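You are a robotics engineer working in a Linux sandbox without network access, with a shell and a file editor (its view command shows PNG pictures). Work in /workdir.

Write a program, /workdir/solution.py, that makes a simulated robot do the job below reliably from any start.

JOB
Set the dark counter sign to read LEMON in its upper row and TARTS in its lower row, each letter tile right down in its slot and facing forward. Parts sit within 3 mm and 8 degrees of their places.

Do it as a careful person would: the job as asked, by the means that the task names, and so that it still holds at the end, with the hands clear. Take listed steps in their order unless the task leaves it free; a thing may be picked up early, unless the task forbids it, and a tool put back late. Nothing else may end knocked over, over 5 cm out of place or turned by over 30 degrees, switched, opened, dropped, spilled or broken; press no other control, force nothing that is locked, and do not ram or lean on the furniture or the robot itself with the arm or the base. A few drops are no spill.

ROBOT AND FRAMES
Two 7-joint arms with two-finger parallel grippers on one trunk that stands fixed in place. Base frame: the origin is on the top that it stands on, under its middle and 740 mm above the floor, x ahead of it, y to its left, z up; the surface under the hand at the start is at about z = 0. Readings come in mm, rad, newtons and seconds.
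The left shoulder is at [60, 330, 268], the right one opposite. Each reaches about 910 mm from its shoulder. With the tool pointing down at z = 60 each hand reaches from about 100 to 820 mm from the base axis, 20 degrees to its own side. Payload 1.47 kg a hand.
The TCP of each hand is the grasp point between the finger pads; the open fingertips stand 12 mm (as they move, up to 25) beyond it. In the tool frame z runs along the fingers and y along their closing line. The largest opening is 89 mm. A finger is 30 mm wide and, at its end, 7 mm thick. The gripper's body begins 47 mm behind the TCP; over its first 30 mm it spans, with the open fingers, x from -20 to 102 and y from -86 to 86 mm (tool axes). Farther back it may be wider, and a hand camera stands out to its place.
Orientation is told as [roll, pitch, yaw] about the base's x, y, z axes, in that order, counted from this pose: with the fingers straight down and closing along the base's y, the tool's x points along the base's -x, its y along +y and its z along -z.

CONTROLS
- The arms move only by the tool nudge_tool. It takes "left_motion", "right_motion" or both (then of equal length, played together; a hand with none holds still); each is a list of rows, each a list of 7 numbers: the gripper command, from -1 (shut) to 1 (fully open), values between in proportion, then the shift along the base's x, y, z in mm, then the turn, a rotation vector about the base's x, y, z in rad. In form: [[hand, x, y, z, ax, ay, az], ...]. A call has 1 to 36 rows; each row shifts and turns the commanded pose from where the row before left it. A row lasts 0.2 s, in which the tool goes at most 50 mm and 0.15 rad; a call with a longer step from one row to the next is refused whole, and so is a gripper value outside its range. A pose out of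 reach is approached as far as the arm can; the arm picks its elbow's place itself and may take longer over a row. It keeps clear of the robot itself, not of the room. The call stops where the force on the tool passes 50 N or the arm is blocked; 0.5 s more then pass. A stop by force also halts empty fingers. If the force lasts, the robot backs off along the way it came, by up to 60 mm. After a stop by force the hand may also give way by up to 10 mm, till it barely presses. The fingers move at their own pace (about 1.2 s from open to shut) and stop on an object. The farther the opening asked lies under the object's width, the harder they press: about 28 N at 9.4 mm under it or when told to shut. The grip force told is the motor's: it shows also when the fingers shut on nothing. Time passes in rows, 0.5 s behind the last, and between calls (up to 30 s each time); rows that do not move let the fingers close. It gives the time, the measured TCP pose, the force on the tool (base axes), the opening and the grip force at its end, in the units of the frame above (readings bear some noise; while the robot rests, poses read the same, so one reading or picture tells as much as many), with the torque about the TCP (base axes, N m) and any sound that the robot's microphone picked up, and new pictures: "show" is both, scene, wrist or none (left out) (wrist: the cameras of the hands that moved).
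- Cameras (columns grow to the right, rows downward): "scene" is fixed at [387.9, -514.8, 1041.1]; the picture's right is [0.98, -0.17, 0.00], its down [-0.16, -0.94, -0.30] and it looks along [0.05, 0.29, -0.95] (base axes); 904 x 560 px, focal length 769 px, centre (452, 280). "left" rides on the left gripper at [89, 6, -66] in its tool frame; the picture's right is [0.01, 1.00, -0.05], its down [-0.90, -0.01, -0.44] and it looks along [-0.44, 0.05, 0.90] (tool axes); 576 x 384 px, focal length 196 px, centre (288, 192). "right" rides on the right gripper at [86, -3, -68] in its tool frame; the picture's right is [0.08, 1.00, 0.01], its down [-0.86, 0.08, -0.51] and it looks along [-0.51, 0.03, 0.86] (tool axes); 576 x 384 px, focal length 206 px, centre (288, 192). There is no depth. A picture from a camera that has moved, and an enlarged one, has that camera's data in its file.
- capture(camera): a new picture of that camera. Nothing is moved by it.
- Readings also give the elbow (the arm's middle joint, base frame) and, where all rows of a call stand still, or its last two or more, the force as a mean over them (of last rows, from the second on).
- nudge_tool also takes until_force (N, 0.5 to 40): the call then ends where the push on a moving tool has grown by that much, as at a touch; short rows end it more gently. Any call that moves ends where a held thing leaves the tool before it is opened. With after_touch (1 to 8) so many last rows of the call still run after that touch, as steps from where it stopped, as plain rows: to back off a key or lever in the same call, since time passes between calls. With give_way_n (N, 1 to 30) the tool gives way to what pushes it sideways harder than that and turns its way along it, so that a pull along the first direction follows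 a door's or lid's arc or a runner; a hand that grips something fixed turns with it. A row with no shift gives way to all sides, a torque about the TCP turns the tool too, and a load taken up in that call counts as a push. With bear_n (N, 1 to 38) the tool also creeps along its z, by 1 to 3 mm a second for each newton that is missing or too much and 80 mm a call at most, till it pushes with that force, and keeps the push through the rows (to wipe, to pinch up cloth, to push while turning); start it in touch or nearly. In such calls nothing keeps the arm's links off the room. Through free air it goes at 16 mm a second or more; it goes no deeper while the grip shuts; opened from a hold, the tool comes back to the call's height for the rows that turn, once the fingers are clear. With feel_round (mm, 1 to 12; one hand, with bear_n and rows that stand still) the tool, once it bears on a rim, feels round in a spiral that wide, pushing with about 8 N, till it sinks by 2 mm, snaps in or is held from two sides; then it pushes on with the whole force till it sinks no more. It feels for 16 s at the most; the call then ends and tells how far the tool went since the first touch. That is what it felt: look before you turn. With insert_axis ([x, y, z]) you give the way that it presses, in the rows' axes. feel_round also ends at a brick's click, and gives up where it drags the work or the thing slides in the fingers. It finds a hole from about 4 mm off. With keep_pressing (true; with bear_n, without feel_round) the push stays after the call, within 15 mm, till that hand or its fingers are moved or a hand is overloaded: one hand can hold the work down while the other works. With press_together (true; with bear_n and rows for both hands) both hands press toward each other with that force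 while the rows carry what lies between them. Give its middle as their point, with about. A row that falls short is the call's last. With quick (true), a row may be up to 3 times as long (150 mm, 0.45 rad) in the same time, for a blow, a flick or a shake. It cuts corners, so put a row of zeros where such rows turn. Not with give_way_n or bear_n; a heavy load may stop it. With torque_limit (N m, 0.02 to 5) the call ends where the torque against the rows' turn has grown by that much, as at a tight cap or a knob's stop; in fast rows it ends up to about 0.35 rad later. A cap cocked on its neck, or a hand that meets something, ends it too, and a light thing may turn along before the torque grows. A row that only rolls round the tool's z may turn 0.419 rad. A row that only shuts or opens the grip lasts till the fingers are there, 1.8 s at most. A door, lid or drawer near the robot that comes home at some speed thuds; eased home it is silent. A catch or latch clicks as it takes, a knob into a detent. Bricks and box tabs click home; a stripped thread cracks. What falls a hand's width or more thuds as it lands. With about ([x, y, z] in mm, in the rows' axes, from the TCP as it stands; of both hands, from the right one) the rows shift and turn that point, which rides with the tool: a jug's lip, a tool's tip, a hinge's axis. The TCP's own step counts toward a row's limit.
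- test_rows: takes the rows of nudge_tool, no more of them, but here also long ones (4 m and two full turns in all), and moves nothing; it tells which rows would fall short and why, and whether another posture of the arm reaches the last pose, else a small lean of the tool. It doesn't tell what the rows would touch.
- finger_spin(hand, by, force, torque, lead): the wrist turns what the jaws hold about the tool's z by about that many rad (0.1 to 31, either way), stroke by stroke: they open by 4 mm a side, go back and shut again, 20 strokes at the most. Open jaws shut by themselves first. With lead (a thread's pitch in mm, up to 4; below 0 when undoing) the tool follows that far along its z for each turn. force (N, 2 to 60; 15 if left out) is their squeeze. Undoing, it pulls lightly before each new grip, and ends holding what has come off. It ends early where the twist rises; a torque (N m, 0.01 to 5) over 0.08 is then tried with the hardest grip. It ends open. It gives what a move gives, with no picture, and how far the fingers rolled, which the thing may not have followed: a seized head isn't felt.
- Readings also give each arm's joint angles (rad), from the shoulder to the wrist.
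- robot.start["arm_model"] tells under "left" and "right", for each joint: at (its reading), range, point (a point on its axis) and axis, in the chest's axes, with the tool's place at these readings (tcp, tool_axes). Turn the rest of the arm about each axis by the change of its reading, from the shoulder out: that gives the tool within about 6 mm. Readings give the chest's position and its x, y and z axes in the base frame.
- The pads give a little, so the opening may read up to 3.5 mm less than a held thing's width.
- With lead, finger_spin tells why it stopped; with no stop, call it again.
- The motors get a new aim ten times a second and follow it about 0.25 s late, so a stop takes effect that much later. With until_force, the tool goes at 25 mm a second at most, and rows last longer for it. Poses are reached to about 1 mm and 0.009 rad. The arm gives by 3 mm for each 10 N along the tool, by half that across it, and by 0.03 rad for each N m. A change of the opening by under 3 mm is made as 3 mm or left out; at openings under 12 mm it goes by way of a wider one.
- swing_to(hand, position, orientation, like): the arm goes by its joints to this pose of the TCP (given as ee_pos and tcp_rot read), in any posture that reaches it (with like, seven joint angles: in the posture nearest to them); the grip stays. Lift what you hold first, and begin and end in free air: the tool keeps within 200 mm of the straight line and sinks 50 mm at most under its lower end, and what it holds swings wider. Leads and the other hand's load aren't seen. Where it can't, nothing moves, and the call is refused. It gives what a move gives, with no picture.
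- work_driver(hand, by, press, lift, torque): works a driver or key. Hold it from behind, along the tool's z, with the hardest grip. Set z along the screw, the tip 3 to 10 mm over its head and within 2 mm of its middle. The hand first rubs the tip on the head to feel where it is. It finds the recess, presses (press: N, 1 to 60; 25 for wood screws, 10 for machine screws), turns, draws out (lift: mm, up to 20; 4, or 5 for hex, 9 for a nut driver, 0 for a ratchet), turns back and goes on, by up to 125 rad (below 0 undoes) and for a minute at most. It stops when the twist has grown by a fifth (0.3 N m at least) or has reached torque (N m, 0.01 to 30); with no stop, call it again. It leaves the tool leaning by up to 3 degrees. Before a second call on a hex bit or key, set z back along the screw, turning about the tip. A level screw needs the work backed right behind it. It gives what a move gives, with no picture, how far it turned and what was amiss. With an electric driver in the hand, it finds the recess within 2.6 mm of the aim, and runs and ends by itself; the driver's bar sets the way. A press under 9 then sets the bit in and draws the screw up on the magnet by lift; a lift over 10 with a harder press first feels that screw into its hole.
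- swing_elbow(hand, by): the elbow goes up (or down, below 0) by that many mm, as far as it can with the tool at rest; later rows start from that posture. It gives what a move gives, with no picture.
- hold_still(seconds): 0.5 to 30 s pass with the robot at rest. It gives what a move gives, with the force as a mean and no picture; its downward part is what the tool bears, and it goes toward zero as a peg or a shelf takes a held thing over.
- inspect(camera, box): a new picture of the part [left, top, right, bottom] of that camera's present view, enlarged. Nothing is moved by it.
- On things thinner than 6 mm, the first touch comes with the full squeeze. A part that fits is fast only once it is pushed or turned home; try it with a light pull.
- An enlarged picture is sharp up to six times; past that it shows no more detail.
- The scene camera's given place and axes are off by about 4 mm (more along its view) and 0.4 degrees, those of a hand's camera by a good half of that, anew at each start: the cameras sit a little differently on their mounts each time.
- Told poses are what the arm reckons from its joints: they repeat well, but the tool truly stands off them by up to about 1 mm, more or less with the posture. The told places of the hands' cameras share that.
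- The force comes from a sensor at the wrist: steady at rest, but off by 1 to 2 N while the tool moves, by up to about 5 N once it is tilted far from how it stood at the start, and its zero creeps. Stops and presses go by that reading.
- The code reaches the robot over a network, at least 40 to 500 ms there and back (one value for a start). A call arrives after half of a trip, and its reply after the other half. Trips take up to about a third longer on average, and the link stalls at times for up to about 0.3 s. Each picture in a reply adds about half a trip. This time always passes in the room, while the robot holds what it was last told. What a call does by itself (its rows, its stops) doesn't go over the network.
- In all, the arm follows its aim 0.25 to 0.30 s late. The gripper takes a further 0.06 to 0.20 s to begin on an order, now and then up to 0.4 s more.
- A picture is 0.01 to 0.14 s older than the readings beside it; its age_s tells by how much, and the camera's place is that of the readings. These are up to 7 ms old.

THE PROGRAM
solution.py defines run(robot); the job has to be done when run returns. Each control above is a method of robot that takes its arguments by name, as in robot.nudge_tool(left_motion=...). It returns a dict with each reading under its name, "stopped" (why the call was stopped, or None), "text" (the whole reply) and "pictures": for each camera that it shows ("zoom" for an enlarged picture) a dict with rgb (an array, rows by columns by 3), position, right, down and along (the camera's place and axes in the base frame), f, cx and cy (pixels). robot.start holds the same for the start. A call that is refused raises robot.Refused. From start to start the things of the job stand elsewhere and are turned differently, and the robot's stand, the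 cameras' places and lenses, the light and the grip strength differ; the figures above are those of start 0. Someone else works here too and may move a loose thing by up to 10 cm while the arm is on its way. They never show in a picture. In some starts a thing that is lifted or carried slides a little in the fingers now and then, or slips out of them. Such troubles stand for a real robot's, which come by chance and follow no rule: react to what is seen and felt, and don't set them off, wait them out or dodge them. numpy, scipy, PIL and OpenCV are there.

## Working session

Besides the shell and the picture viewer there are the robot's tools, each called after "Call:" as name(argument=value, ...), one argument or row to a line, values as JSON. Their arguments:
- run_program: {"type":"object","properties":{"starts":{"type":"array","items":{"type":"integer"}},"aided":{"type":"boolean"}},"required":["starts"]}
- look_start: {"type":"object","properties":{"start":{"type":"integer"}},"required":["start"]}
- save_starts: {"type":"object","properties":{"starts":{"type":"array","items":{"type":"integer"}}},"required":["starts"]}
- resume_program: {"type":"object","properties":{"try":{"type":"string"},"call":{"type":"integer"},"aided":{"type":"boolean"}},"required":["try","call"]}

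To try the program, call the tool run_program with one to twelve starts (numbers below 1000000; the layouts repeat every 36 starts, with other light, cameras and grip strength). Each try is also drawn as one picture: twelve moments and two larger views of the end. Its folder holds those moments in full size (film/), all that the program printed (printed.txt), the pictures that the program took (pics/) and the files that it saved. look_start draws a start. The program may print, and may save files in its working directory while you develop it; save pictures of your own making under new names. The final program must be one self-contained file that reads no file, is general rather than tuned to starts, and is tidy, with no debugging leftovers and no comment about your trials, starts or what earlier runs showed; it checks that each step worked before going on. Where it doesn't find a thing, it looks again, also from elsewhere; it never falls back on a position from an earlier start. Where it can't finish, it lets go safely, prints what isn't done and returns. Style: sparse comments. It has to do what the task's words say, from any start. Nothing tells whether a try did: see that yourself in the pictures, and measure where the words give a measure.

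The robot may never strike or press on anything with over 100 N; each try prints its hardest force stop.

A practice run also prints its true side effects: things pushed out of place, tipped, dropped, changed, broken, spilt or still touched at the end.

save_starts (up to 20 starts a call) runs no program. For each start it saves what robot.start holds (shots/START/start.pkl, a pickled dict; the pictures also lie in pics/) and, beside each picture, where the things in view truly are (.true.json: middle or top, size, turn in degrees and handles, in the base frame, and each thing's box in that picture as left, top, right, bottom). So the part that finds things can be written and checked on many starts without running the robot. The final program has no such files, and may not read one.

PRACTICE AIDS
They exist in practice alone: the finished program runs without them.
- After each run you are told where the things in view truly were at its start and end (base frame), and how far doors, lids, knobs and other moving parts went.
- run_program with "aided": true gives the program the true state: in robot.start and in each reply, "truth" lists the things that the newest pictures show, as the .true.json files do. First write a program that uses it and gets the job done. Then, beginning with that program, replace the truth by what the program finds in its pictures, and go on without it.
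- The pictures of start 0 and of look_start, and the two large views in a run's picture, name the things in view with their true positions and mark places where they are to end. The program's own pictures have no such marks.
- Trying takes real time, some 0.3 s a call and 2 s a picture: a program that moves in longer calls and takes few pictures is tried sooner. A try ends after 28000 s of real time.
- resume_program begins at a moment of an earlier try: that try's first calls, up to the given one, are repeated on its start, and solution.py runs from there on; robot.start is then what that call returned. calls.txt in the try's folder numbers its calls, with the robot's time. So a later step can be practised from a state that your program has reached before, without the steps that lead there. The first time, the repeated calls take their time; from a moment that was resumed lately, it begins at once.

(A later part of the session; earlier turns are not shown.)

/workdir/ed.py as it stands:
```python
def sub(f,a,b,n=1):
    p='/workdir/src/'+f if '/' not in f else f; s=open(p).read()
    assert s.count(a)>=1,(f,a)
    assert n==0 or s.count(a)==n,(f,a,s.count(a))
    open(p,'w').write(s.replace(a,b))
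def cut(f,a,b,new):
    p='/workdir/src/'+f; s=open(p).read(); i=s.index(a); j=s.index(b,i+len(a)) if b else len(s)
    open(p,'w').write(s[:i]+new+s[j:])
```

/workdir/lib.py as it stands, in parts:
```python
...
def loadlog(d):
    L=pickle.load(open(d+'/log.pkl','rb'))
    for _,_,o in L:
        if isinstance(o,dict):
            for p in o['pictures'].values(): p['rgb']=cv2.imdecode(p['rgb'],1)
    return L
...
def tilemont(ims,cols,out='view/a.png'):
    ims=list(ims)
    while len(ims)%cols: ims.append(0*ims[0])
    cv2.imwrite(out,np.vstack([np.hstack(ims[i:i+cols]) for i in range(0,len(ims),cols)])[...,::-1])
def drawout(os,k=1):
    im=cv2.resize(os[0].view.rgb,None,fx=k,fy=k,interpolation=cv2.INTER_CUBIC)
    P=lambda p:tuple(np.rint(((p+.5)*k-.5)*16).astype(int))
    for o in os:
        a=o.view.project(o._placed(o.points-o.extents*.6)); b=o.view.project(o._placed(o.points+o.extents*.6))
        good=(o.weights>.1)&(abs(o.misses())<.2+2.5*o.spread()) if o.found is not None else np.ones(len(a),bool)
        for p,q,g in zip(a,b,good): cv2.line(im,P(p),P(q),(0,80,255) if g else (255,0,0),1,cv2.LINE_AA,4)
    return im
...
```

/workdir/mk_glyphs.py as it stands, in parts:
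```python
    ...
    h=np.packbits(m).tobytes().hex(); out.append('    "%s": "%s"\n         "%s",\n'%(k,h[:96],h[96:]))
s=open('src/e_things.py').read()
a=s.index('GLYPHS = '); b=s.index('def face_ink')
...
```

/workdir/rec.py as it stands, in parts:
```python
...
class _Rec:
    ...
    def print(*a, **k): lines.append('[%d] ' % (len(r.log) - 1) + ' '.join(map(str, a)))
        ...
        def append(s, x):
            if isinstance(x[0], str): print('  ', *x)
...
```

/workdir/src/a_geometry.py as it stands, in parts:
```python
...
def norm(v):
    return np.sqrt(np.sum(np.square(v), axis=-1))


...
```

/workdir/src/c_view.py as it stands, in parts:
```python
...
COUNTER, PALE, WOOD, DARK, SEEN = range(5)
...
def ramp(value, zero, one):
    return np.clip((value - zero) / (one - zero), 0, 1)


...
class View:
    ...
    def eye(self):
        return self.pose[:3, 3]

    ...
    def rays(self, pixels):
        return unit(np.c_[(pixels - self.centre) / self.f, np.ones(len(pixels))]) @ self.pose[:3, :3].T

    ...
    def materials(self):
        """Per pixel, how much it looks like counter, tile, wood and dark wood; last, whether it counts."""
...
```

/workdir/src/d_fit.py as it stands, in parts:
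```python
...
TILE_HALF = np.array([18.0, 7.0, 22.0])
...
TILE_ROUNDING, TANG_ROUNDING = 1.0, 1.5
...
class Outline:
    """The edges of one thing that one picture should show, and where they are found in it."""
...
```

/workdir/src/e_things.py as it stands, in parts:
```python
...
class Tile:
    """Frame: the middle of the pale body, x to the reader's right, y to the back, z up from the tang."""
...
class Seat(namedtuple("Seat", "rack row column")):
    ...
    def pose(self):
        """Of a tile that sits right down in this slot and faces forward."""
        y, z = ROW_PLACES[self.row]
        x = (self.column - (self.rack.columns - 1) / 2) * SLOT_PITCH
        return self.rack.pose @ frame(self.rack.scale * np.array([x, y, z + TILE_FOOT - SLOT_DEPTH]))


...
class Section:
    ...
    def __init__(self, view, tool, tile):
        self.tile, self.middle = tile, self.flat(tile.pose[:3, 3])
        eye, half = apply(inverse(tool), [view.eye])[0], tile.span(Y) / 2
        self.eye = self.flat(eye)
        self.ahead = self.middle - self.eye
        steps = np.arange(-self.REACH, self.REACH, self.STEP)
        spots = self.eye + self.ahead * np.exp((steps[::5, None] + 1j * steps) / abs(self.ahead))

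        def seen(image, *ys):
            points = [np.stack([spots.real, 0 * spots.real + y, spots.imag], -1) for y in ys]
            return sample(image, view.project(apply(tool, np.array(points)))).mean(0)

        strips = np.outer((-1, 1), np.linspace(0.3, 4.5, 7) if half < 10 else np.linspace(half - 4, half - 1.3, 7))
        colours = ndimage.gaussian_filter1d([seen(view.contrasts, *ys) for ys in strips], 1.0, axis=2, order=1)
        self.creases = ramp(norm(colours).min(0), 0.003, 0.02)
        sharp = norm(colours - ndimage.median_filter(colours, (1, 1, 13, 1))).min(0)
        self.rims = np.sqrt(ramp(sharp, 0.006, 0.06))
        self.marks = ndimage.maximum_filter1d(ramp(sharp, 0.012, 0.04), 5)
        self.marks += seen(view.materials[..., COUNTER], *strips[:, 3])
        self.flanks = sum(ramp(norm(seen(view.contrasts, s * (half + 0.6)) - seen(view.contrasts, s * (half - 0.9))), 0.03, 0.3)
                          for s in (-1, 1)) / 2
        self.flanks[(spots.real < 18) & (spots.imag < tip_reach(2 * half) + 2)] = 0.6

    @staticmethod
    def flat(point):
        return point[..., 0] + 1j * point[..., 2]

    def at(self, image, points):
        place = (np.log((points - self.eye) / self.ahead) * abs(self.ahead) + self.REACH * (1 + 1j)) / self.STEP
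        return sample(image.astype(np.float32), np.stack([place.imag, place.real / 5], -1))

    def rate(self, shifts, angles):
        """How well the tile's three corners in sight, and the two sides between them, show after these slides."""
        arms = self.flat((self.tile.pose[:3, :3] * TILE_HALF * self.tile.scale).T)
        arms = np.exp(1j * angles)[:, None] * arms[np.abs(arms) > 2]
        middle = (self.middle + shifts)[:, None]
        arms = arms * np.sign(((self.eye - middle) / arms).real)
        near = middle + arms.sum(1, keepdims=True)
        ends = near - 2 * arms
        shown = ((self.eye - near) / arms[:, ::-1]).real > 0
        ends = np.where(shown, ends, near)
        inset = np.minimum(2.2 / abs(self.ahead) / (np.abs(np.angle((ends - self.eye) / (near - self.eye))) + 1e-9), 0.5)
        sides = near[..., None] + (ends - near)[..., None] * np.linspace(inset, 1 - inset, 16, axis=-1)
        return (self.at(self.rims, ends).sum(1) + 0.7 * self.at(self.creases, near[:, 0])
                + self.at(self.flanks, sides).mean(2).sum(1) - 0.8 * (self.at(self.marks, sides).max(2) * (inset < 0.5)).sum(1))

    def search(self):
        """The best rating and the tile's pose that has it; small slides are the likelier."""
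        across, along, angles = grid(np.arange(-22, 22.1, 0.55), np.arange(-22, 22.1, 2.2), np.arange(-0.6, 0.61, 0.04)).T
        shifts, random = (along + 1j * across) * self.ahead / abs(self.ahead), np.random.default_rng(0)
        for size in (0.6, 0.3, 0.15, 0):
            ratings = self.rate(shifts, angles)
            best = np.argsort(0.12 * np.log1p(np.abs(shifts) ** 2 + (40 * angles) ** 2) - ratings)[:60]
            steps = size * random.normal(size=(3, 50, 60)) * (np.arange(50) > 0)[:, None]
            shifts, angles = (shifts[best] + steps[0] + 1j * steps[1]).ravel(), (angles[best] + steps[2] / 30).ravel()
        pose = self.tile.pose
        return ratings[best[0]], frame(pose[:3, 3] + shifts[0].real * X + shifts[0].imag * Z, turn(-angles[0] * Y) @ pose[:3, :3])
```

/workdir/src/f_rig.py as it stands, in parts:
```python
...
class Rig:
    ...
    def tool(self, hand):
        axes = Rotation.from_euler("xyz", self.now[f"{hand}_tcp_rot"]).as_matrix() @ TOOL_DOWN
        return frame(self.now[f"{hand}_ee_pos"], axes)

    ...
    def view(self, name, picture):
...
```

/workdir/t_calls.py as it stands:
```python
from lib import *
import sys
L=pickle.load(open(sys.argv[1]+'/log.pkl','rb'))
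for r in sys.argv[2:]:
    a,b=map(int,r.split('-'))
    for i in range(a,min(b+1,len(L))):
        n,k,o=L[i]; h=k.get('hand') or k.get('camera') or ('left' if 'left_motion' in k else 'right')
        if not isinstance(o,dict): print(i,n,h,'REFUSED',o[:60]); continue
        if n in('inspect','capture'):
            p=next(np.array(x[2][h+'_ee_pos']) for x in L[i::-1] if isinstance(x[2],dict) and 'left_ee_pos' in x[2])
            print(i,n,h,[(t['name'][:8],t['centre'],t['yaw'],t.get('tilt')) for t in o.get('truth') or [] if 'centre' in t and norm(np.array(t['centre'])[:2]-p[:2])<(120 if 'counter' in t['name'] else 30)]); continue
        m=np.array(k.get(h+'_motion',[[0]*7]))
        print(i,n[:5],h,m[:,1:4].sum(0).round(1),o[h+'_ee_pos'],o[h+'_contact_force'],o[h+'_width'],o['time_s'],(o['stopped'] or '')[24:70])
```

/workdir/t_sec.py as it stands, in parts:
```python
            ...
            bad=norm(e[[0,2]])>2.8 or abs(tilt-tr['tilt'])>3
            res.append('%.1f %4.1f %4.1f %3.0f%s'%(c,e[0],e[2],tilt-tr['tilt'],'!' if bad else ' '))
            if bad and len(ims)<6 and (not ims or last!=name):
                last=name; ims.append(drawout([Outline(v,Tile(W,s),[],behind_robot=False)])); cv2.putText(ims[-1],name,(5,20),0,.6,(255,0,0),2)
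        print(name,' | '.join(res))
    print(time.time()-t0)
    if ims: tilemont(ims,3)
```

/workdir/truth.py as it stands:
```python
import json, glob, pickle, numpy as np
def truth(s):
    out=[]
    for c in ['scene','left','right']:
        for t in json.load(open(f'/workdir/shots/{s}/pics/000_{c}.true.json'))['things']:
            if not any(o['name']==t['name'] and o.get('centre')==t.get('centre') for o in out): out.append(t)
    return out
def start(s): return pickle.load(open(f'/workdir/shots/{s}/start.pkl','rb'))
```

```bash
cd /workdir && python3 - <<'E'
from ed import *
cut('e_things.py','        self.creases = ','        self.flanks[(spots','''        sharp = norm(colours - ndimage.median_filter(colours, (1, 1, 13, 1))).min(0)
        self.creases, self.rims = self.crests(norm(colours).min(0), 0.002, 0.05), self.crests(sharp, 0.006, 0.06)
        self.marks = ndimage.maximum_filter1d(ramp(sharp, 0.012, 0.04), 5)
        self.marks += seen(view.materials[..., COUNTER], *strips[:, 3])
        ys = np.arange(-1.35, 1.4, 0.15)
        slopes = [np.array([seen(view.contrasts, s * half + y) for y in ys]) for s in (-1, 1)]
        slopes = np.array([ndimage.uniform_filter1d(norm(c[2:] - c[:-2]), 5) for c in slopes])
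        self.flanks = ((slopes / (slopes.max(1, keepdims=True) + 0.005)) ** 2).mean(0)[4:-4].max(0)
''')
sub('e_things.py','''    @staticmethod
    def flat(point):''','''    @staticmethod
    def crests(slopes, faint, strong):
        top = ndimage.maximum_filter1d(slopes, 7)
        return np.sqrt(ramp(top, faint, strong)) * slopes / (top + 1e-6)

    @staticmethod
    def flat(point):''')
sub('/workdir/t_sec.py',"        print(name,' | '.join(res))","        if '!' in ''.join(res): print(name,' | '.join(res))")
sub('/workdir/t_sec.py',"            res.append(","            E.append((k,c,e[0],e[2],tilt-tr['tilt'])); res.append(")
sub('/workdir/t_sec.py',"ims=[]","ims=[]; E=[]")
sub('/workdir/t_sec.py',"    print(time.time()-t0)","    E=np.array(E); print(time.time()-t0,np.percentile(E[:,1:],(5,50,95),axis=0))")
E
python3 t_sec.py runs/020_start0 runs/020_start1 runs/020_start29
```

```text
020_start1:212 3.8 -0.4 -0.0   0  | 3.7 -0.3  0.1   0  | 3.8 -17.2  4.0  35!
020_start1:220 3.8 -0.5  0.3  -0  | 3.8 -0.5  0.1   0  | 4.1  4.5 25.2  35!
020_start29:150 4.0  3.8 -2.0   8! | 3.9  3.3 -1.8   8! | 4.0  3.9 -2.1   9!
020_start29:247 4.1 -5.0 -7.7  -4! | 4.1 -5.2 -7.2  -4! | 4.1 -5.0 -7.5  -4!
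020_start29:326 3.9  0.1 -0.0   1  | 3.8  0.1  0.1   1  | 3.9  0.1 -8.1  17!
020_start29:467 4.1 -0.7 -0.8   2  | 4.1 -0.7 -0.9   4! | 4.1 -0.7 -0.8   3 
020_start29:559 3.9  2.2 -1.6   2  | 3.8  2.0 -1.4   1  | 3.9  2.4 -1.8   1!
020_start29:619 3.8  1.6 -1.2  -1  | 3.8 -14.4  4.1  40! | 3.8  1.4 -0.8  -1 
020_start29:661 3.7  1.8 -2.6   2! | 3.7  1.2 -1.8   2  | 3.7  0.9 -1.7  -0 
020_start29:663 3.8  2.6 -1.4   1! | 3.8  2.5 -1.4   1! | 3.6  2.9 -1.9   1!
020_start29:1116 3.9 -0.2 -0.7  -1  | 3.9 -0.2 -1.1  -0  | 3.8 -0.2 -7.7  13!
1.1878297328948975 [[ 3.74 -0.67 -1.92 -0.54]
 [ 3.86  0.44 -0.58  0.92]
 [ 4.08  1.95  0.6   2.17]]
```

View /workdir/view/a.png

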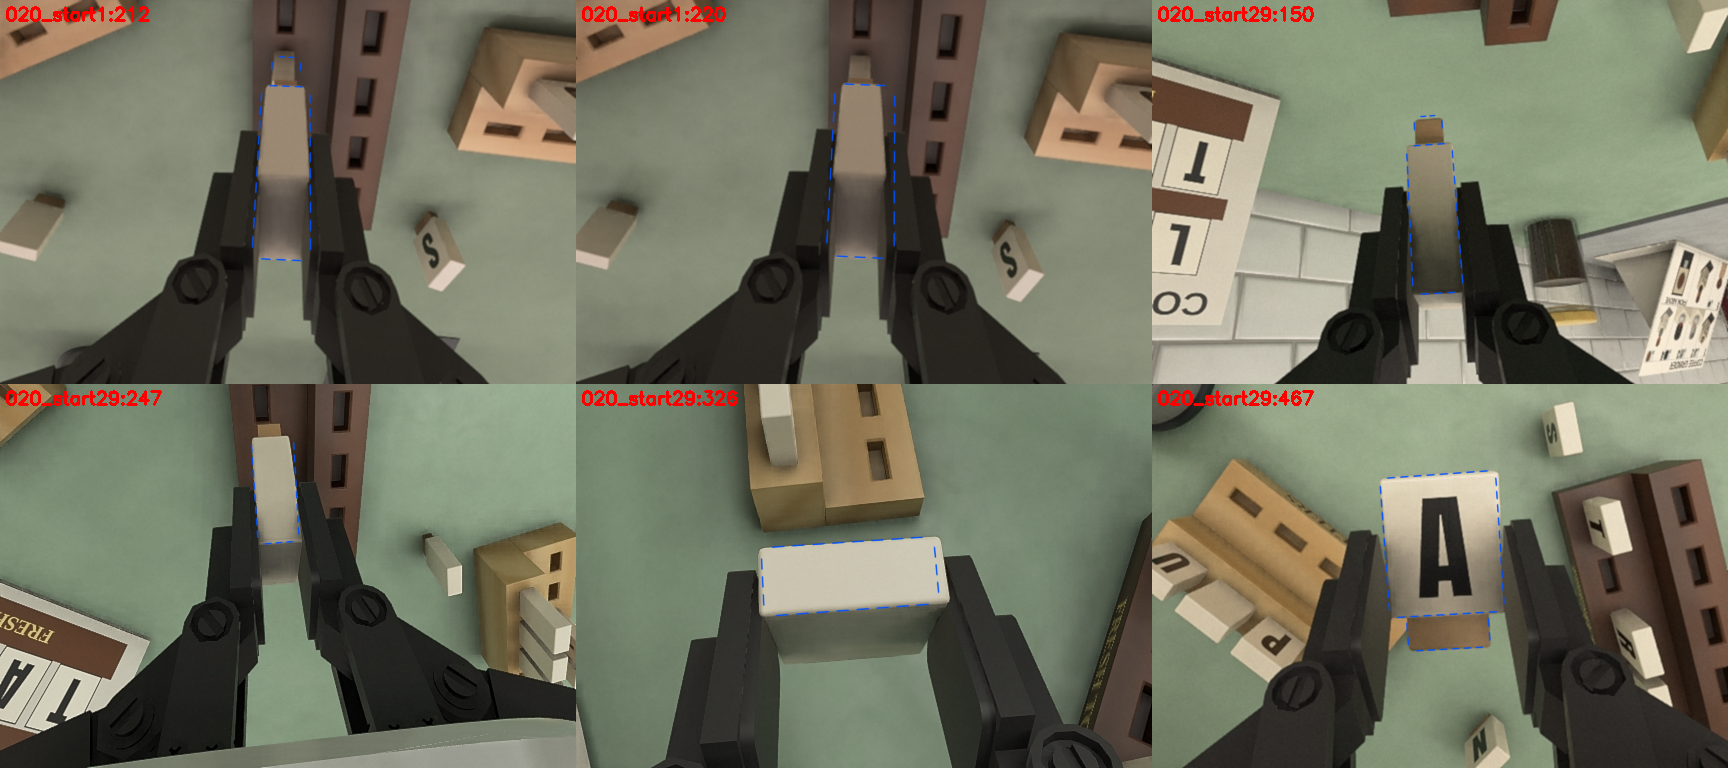

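```bash
cd /workdir && python3 - <<'E'
from ed import *
cut('e_things.py','    def rate(self, shifts','    def search(self)','''    def rate(self, shifts, angles):
        """How well the tile's three corners in sight, and the two sides between them, show after these slides."""
        arms = self.flat((self.tile.pose[:3, :3] * (TILE_HALF - 0.3 * TILE_ROUNDING) * self.tile.scale).T)
        arms = np.exp(1j * angles)[:, None] * arms[np.abs(arms) > 2]
        middle = (self.middle + shifts)[:, None]
        arms = arms * np.sign(((self.eye - middle) / arms).real)
        near = middle + arms.sum(1, keepdims=True)
        ends = near - 2 * arms * (((self.eye - near) / arms[:, ::-1]).real > 0)
        lengths = abs(self.ahead) * np.abs(np.angle((ends - self.eye) / (near - self.eye))) + 1e-6
        inset = np.minimum(2.5 / lengths, 0.5)
        sides = near[..., None] + (ends - near)[..., None] * np.linspace(inset, 1 - inset, 16, axis=-1)
        crease = np.where(lengths.min(1) > 3, self.at(self.creases, near[:, 0]), 0.6)
        flanks = np.average(self.at(self.flanks, sides).mean(2), axis=1, weights=lengths)
        marks = np.sum(self.at(self.marks, sides).max(2) * (inset < 0.5), 1)
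        return self.at(self.rims, ends).sum(1) + 0.7 * crease + 2 * flanks - 0.8 * marks

''')
sub('e_things.py','ndimage.maximum_filter1d(ramp(sharp, 0.012, 0.04), 5)','ndimage.maximum_filter1d(ramp(sharp, 0.008, 0.04), 7)')
sub('e_things.py','''            best = np.argsort(0.12 * np.log1p(np.abs(shifts) ** 2 + (40 * angles) ** 2) - ratings)[:60]''','''            sizes = np.abs(shifts) ** 2 - 0.7 * np.maximum((shifts / self.down).real, 0) ** 2 + (40 * angles) ** 2
            best = np.argsort(0.14 * np.log1p(sizes) - ratings)[:60]''')
sub('e_things.py','small slides are the likelier','small and downward slides are the likelier')
sub('e_things.py','''        self.ahead = self.middle - self.eye
''','''        self.ahead, self.down = self.middle - self.eye, np.exp(1j * np.angle(self.flat(-tool[2, :3])))
''')
E
python3 t_sec.py runs/020_start0 runs/020_start1 runs/020_start29; python3 t_calls.py runs/020_start29 245-247;  grep -v -e '   rack' -e '   tile' -e viewp -e 'grip same' -e width runs/020_start29/out.txt | cut -c1-110 | head -60
```

```text
020_start29:150 3.6 -1.3  1.2   0  | 3.6 -1.3  1.3   1  | 3.8  2.5 -2.3  11!
020_start29:247 4.0 -0.4  0.7   1  | 3.8 -0.4 -9.0  16! | 3.8 -0.5 -8.9  16!
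1.0952351093292236 [[ 3.71 -1.75 -0.44 -0.95]
 [ 3.88 -0.45  0.7   0.58]
 [ 4.01  0.5   1.89  1.8 ]]
245 swing left [0 0 0] [379.5, 109.7, 298.1] [-0.6, -0.3, -0.4] 13.3 505.3 
246 swing left [0 0 0] [379.3, 109.8, 176.7] [-0.8, -0.4, -0.5] 13.3 506.4 
247 inspect left [('counter ', [425.0, 110.0, 18.0], -31.0, 0), ('letter a', [373.0, 113.0, 145.0], -31.0, 25)]
[109] calibrated [1.   0.95 1.   1.   1.   0.97 1.   1.   0.97 1.   1.  ] [423.  110.5  -8.7] 227.7
[109] surveyed 15 223.1
[130] rival [-13. 284.   6.] 0.58 0 59
[136] carry T [55. 75. 23.] right 1.5 [ 0.5  0.  -0.9] [448.  68.  35.] 262.2
[150]    grip 1.0 1 [-1.4  0.1  1.2] [-0.1  1.2  0.1]
[155]    touch [1.  0.1 7.9] [-1.3, -0.2, 0.0] 305.5
[156]    feel [ 0.3 -0.4  0.5] 312.1  it sank and bears again, or is held from two sides; the com
[158]    push [ 0.5  0.1 -0.6] [-0.5, 1.2, -0.9] 
[160]    sits 0.96 45 0.6
[162] carry T [196. 135.  23.] right 0.3 [ 0.  0. -1.] [336. 135.  35.] 319.1
[176]    touch [-0.2  0.3  7.8] [-0.5, 0.4, 0.2] 348.4
[177]    feel [ 1.1 -0.7  1.9] 365.7 
[179]    push [ 0.7 -0.  -3.9] [2.7, 0.2, 9.8] 
[181]    sits 0.87 45 0.9
[183] Trying again: a move ended early: the arm fell short
[225] surveyed 15 437.7
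[225] carry A [786. 181.  63.] left 1.0 [ 0.3  0.  -1. ] [376. 113.  35.] 437.7
[235]    grip 1.0 1 [1.  0.1 3.1] [-0.1  1.4  0. ]
[240]    grip 0.84 385 [  2.8   0.2 -17.5] [  0.5 -25.4   0. ]
[241] Trying again: the tile has slid in the fingers
[247]    grip 0.93 206 [13.8  0.4  2.2] [  0.2 -29.3  -0. ]
[247] Trying again: there is no place to put the tile down
[259] Trying again: a swing ended early: stopped (left hand): the held thing left the tool; the commanded pose
[259] Trying again: the tile has left the fingers
[282] surveyed 14 569.7
[289] carry None [601. 174.   1.] left 3.3 [ 0. -1. -0.] [400. -50.  -2.] 608.6
[305]    grip 1.0 1 [ 0.1 -0.1  1.9] [-0.  -0.1 -0. ]
[314] carry None [400. -51.  -2.] left 4.7 [ 0.  -0.9 -0.5] [400. -50.  23.] 669.4
[324]    grip 1.0 1 [ 1.9 -0.  -2.9] [ 0.   0.2 -0. ]
[338] carry R [268. -73.  63.] left 0.8 [ 0.  0. -1.] [413.  90.  35.] 723.4
[355]    touch [ 0.2 -0.   8.9] [-0.1, -0.4, 0.3] 764.0
[356]    feel [ 0.4 -0.   3.5] 781.2 
[358]    push [ 1.7 -0.8 -3.2] [2.3, -0.6, 7.6] 
[360]    sits 0.96 45 1.8
[367]    press 0.6
[368] carry A [537. 126.  -2.] left 6.2 [0.  0.7 0.7] [250.  75.  -2.] 806.0
[370] Trying again: a tile is not seen where it should be
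[413] surveyed 14 905.6
[415] carry A [539. 128.   0.] left 7.0 [0.  0.7 0.7] [250.  75.  -2.] 927.1
[420] Trying again: a tile is not seen where it should be
[450] surveyed 14 1001.0
[452] carry A [540. 128.  -0.] right 6.0 [0.  0.9 0.5] [250.  75.  -2.] 1022.9
[467]    grip 1.0 1 [0.  0.3 0.8] [-0.2  1.3  0.3]
[476] carry A [251.  76.  -2.] right 4.9 [ 0.   0.9 -0.5] [250.  75.  23.] 1074.1
[489]    grip 1.0 1 [ 2.1 -0.1 -3.1] [-0.   0.1 -0. ]
[494]    grip 1.0 1 [ 0.   0.2 -1.2] [0. 0. 0.]
[499] carry A [250.  76.  23.] right 0.5 [ 0.  0. -1.] [380. 111.  35.] 1112.0
[509]    grip 0.93 1 [ 3.3  0.1 -4.4] [-0.  -0.3  0. ]
[511]    grip 0.93 1 [ 0.1 -0.1 -1.1] [-0.  -0.3 -0. ]
[514]    grip 1.0 60 [-10.    0.   -1.7] [ 0.  -0.8 -0. ]
[515] Trying again: the tile has slid in the fingers
[549] surveyed 13 1199.5
[551]    grip 0.93 6 [ 9.6 -0.2  2.6] [-0.1  1.1 -0. ]
[556]    grip 0.97 2 [ 1.   0.1 -6. ] [-0.  -0.5  0. ]
[557] Trying again: the tile has slid in the fingers
[559]    grip 0.93 1 [-0.   0.1  4.6] [-0.1 -0.2  0. ]
[564]    grip 0.93 14 [-0.3  0.1 -2.7] [-0.  -7.5  0. ]
[565] Trying again: the tile has slid in the fingers
[567]    grip 0.93 1 [0.4 0.4 4. ] [-0.   6.8  0.1]
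[572]    grip 0.97 8 [-0.6 -0.1 -6.9] [ 0.  -0.1 -0. ]
```

```bash
cd /workdir && sed -i 's/TILE_HALF - 0.3 \* TILE_ROUNDING/TILE_HALF - 0.15 * TILE_ROUNDING/' src/e_things.py && python3 t_calls.py runs/020_start29 175-184; grep -v -e '   rack' -e '   tile' -e viewp -e 'grip' -e width -e slid runs/020_start29/out.txt | cut -c1-110 | awk -F'[][]' '$2>600' | head -40; python3 - <<'E'
from lib import *
st,sc,rig,v=at('runs/020_start29',130); a=[v.rgb]
t=min(sc.tiles,key=lambda t:norm(t.pose[:3,3]-(-13,284,0)))
a.append(drawout([Outline(v,t,[])]))
st,sc,rig,v=at('runs/020_start29',370); a.append(v.rgb)
tilemont(a,3)
E
```

```text
175 nudge right [ 0.  -0.2 -7.5] [337.2, 134.9, 76.7] [-0.6, 0.3, -0.4] 13.3 346.1 
176 nudge right [  0.   0. -18.] [337.0, 135.3, 67.5] [-0.5, 0.4, 0.2] 13.3 348.4 hand): the force on the tool changed by as muc
177 nudge right [0. 0. 0.] [338.3, 134.3, 61.6] [3.4, -0.9, 8.7] 13.3 365.7 
178 nudge right [  0.    0.  -10.9] [338.0, 135.1, 55.8] [0.1, -4.3, 19.7] 13.3 367.9 
179 nudge right [0.  0.  5.1] [337.9, 135.0, 55.8] [2.7, 0.2, 9.8] 13.3 368.7 
180 nudge right [0. 0. 0.] [337.7, 134.8, 55.7] [-0.3, 0.5, -0.4] 23.2 370.1 
181 inspect right [('counter ', [425.0, 110.0, 18.0], -31.0, 0), ('letter t', [338.0, 135.0, 30.0], -31.0, 0)]
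182 nudge right [ -1.1   0.7 138.7] [333.4, 133.3, 188.0] [-0.4, 0.5, -0.6] 23.2 373.3 
183 nudge right [0. 0. 0.] [333.3, 133.4, 188.1] [-0.2, 0.5, -0.5] 23.2 374.2 
184 nudge right [ 0.   0.  75.6] [333.0, 133.0, 263.3] [-0.4, 0.4, -0.7] 23.2 375.4 
[615] surveyed 13 1308.5
[626]    touch [ 0.1  0.2 14.7] [-0.8, -0.1, -0.7] 1341.6
[627]    feel [ 0.2  0.1 10.4] 1358.8 
[629] Trying again: a move ended early: the arm fell short
[659] surveyed 13 1415.1
[668]    touch [-0.6  0.8 13.3] [-2.9, 0.9, -0.5] 1445.8
[669]    feel [-0.6  0.5  5.1] 1463.0 
[671]    push [-0.6  1.5 -3.1] [-0.4, 0.0, 7.7] 
[673]    sits 1.0 26 0.3
[675] Trying again: a move ended early: the arm fell short
[716] surveyed 14 1550.9
[716] carry L [757. 241.  35.] left 1.1 [ 0.3  0.  -1. ] [341. 135.  63.] 1550.9
[731]    touch [ 0.5 -0.2  8.2] [0.5, 0.0, 0.7] 1600.7
[732]    feel [0.6 0.4 2.8] 1617.9 
[734]    push [ 3.8 -0.9 -3.5] [3.5, -1.4, 8.6] 
[736]    sits 0.56 45 -0.7
[742]    press 0.6
[743] carry E [799. 230.  36.] left 1.1 [-0.3  0.  -1. ] [380. 116.  63.] 1643.9
[760]    touch [ 0.2 -0.   8.3] [-1.2, -0.2, 0.1] 1678.5
[761]    feel [ 0.8 -0.8  4.1] 1695.8 
[763]    push [ 3.6 -1.4 -4.3] [3.1, -1.5, 6.8] 
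[765]    sits 0.88 34 6.2
[774]    press 4.8
[775] Trying again: a tile does not stand at its height in the sign
[807] surveyed 15 1778.5
[813]    press 1.2
[814] carry M [702. 203.  63.] left 1.1 [ 0.  0. -1.] [424.  94.  63.] 1813.4
[829] Trying again: a swing ended early: stopped (left hand): the held thing left the tool; the commanded pose
[829] Trying again: the tile has left the fingers
[856] surveyed 15 1902.7
[859] rival [-12. 284.  -2.] 0.62 0 34
[859] carry M [487. 137.  -2.] right 6.1 [ 0.   0.9 -0.5] [-100.  150.   23.] 1926.8
[881] carry M [-101.  151.   23.] right 0.8 [ 0.  0. -1.] [424.  94.  63.] 1972.0
[938] surveyed 13 2074.3
[947]    touch [-0.   1.3 13.5] [-1.5, 0.3, -0.1] 2103.3
[948]    feel [-4.6  2.   8.1] 2120.5 
[950] Trying again: a move ended early: the arm fell short
[988] Trying again: the sign is not to be seen
[1021] surveyed 15 2266.6
[1024] Trying again: a swing ended early: stopped (right hand): the held thing left the tool; the commanded po
```

View /workdir/view/a.png

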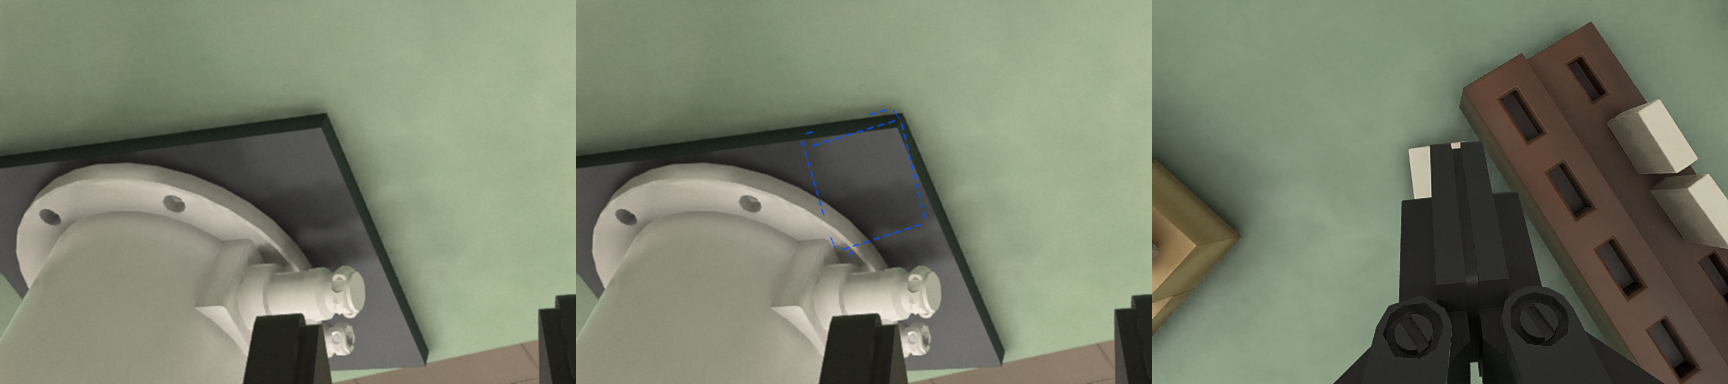

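```bash
cd /workdir && python3 t_calls.py runs/020_start29 759-775 809-814; python3 - <<'E'
from lib import *
st,sc,rig,v=at('runs/020_start29',130)
for px,z in (((326,113),sc.level),((428,362),sc.level),((0,156),sc.level)):
    r=v.rays(np.array([px],float))[0]; print(v.eye+r*(z-v.eye[2])/r[2])
E
```

```text
759 nudge left [ 0.   0.1 -7.5] [389.3, 111.6, 101.3] [-0.9, -0.4, -0.6] 13.3 1676.4 
760 nudge left [  0.   0. -18.] [388.9, 111.3, 94.4] [-1.2, -0.2, 0.1] 13.3 1678.5 and): the force on the tool changed by as much
761 nudge left [0. 0. 0.] [389.5, 110.5, 90.2] [-2.6, 2.1, 7.5] 13.3 1695.8 
762 nudge left [  0.    0.  -13.1] [392.2, 109.2, 81.9] [-0.1, 2.4, 19.6] 13.3 1698.2 
763 nudge left [0.  0.  4.8] [392.3, 109.9, 81.8] [3.1, -1.5, 6.8] 13.3 1699.0 
764 nudge left [0. 0. 0.] [392.2, 109.9, 81.8] [-0.8, -0.3, -0.5] 23.2 1700.7 
765 inspect left [('counter ', [412.0, 69.0, 18.0], -26.0, 0), ('letter e', [387.0, 112.0, 61.0], -24.0, 5)]
766 nudge left [ -0.8   0.8 110.7] [388.6, 111.9, 189.5] [-1.0, -0.6, -0.8] 23.2 1703.5 
767 nudge left [0. 0. 0.] [388.5, 111.9, 189.2] [-1.0, -0.5, -0.4] 0.0 1704.8 
768 swing left [0 0 0] [388.3, 111.9, 308.9] [-0.9, -0.4, -0.6] 0.0 1706.0 
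769 swing left [0 0 0] [373.0, 98.9, 186.3] [-0.9, -0.8, -0.1] 0.0 1707.7 
770 swing left [0 0 0] [392.3, 119.7, 211.5] [-0.9, -0.5, 0.0] 0.0 1709.3 
771 swing left [0 0 0] [384.6, 113.8, 217.2] [-0.3, -0.1, -0.1] 0.0 1711.7 
772 inspect left [('counter ', [412.0, 69.0, 18.0], -26.0, 0), ('letter e', [387.0, 112.0, 61.0], -24.0, 5)]
773 nudge left [  0.2   0.4 -92.4] [385.0, 114.0, 125.8] [-0.4, 0.0, -0.1] 0.0 1716.8 
774 nudge left [  0.   0. -31.] [385.5, 112.9, 113.6] [0.1, 0.7, 1.3] 0.0 1721.0 hand): the force on the tool changed by as muc
775 nudge left [ -0.6   0.5 104. ] [384.2, 114.0, 217.0] [-0.2, 0.0, -0.3] 0.0 1723.2 
809 swing right [0 0 0] [384.8, 113.2, 218.1] [-1.3, 0.2, -0.9] 0.0 1800.2 
810 inspect right [('counter ', [412.0, 69.0, 18.0], -26.0, 0), ('letter e', [387.0, 112.0, 61.0], -25.0, 7)]
811 nudge right [  0.2  -0.8 -92.7] [384.7, 113.2, 125.7] [-1.2, 0.0, -0.7] 0.0 1805.4 
812 nudge right [  0.   0. -31.] [383.7, 120.0, 110.0] [-6.6, 2.7, 20.0] 0.0 1810.2 
813 nudge right [ 0.   0.  15.5] [384.9, 112.6, 109.7] [-0.8, 0.1, -0.1] 0.0 1811.0 
814 nudge right [  0.    0.  108.2] [384.6, 112.5, 218.4] [-1.2, 0.1, -0.8] 0.0 1813.4 
[-29.42 266.41  -8.72]
[-27.5  403.65  -8.72]
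[111.6  266.77  -8.72]
```

```bash
cd /workdir && python3 - <<'E'
from lib import *
a=[]
L=loadlog('runs/020_start29')
for i in (765,772,810):
    st,sc,rig,v=at('runs/020_start29',i)
    t=Tile(Seat(sc.sign,0,1).pose,sc.scale)
    a.append(drawout([Outline(v,t,[])]))
    print([x for x in v.truth if 'e tile' in x['name']], t.pose[:3,3], rig.tool(v.camera.name)[:3,:3].T)
tilemont(a,3)
E
```

```text
[{'name': 'letter e tile', 'centre': [387.0, 112.0, 61.0], 'size': [34.0, 13.0, 53.0], 'yaw': -24.0, 'tilt': 5, 'foot_top_z': [33.0, 89.0]}] [383.8  113.58  64.14] [[-0.88  0.4   0.25]
 [ 0.41  0.91 -0.  ]
 [-0.23  0.1  -0.97]]
[{'name': 'letter e tile', 'centre': [387.0, 112.0, 61.0], 'size': [34.0, 13.0, 53.0], 'yaw': -24.0, 'tilt': 5, 'foot_top_z': [33.0, 89.0]}] [384.66 112.97  64.15] [[-0.9   0.44 -0.  ]
 [ 0.44  0.9   0.  ]
 [ 0.   -0.   -1.  ]]
[{'name': 'letter e tile', 'centre': [387.0, 112.0, 61.0], 'size': [34.0, 13.0, 53.0], 'yaw': -25.0, 'tilt': 7, 'foot_top_z': [32.0, 89.0]}] [384.71 113.39  63.27] [[-0.9   0.44  0.  ]
 [ 0.44  0.9  -0.  ]
 [-0.   -0.   -1.  ]]
```

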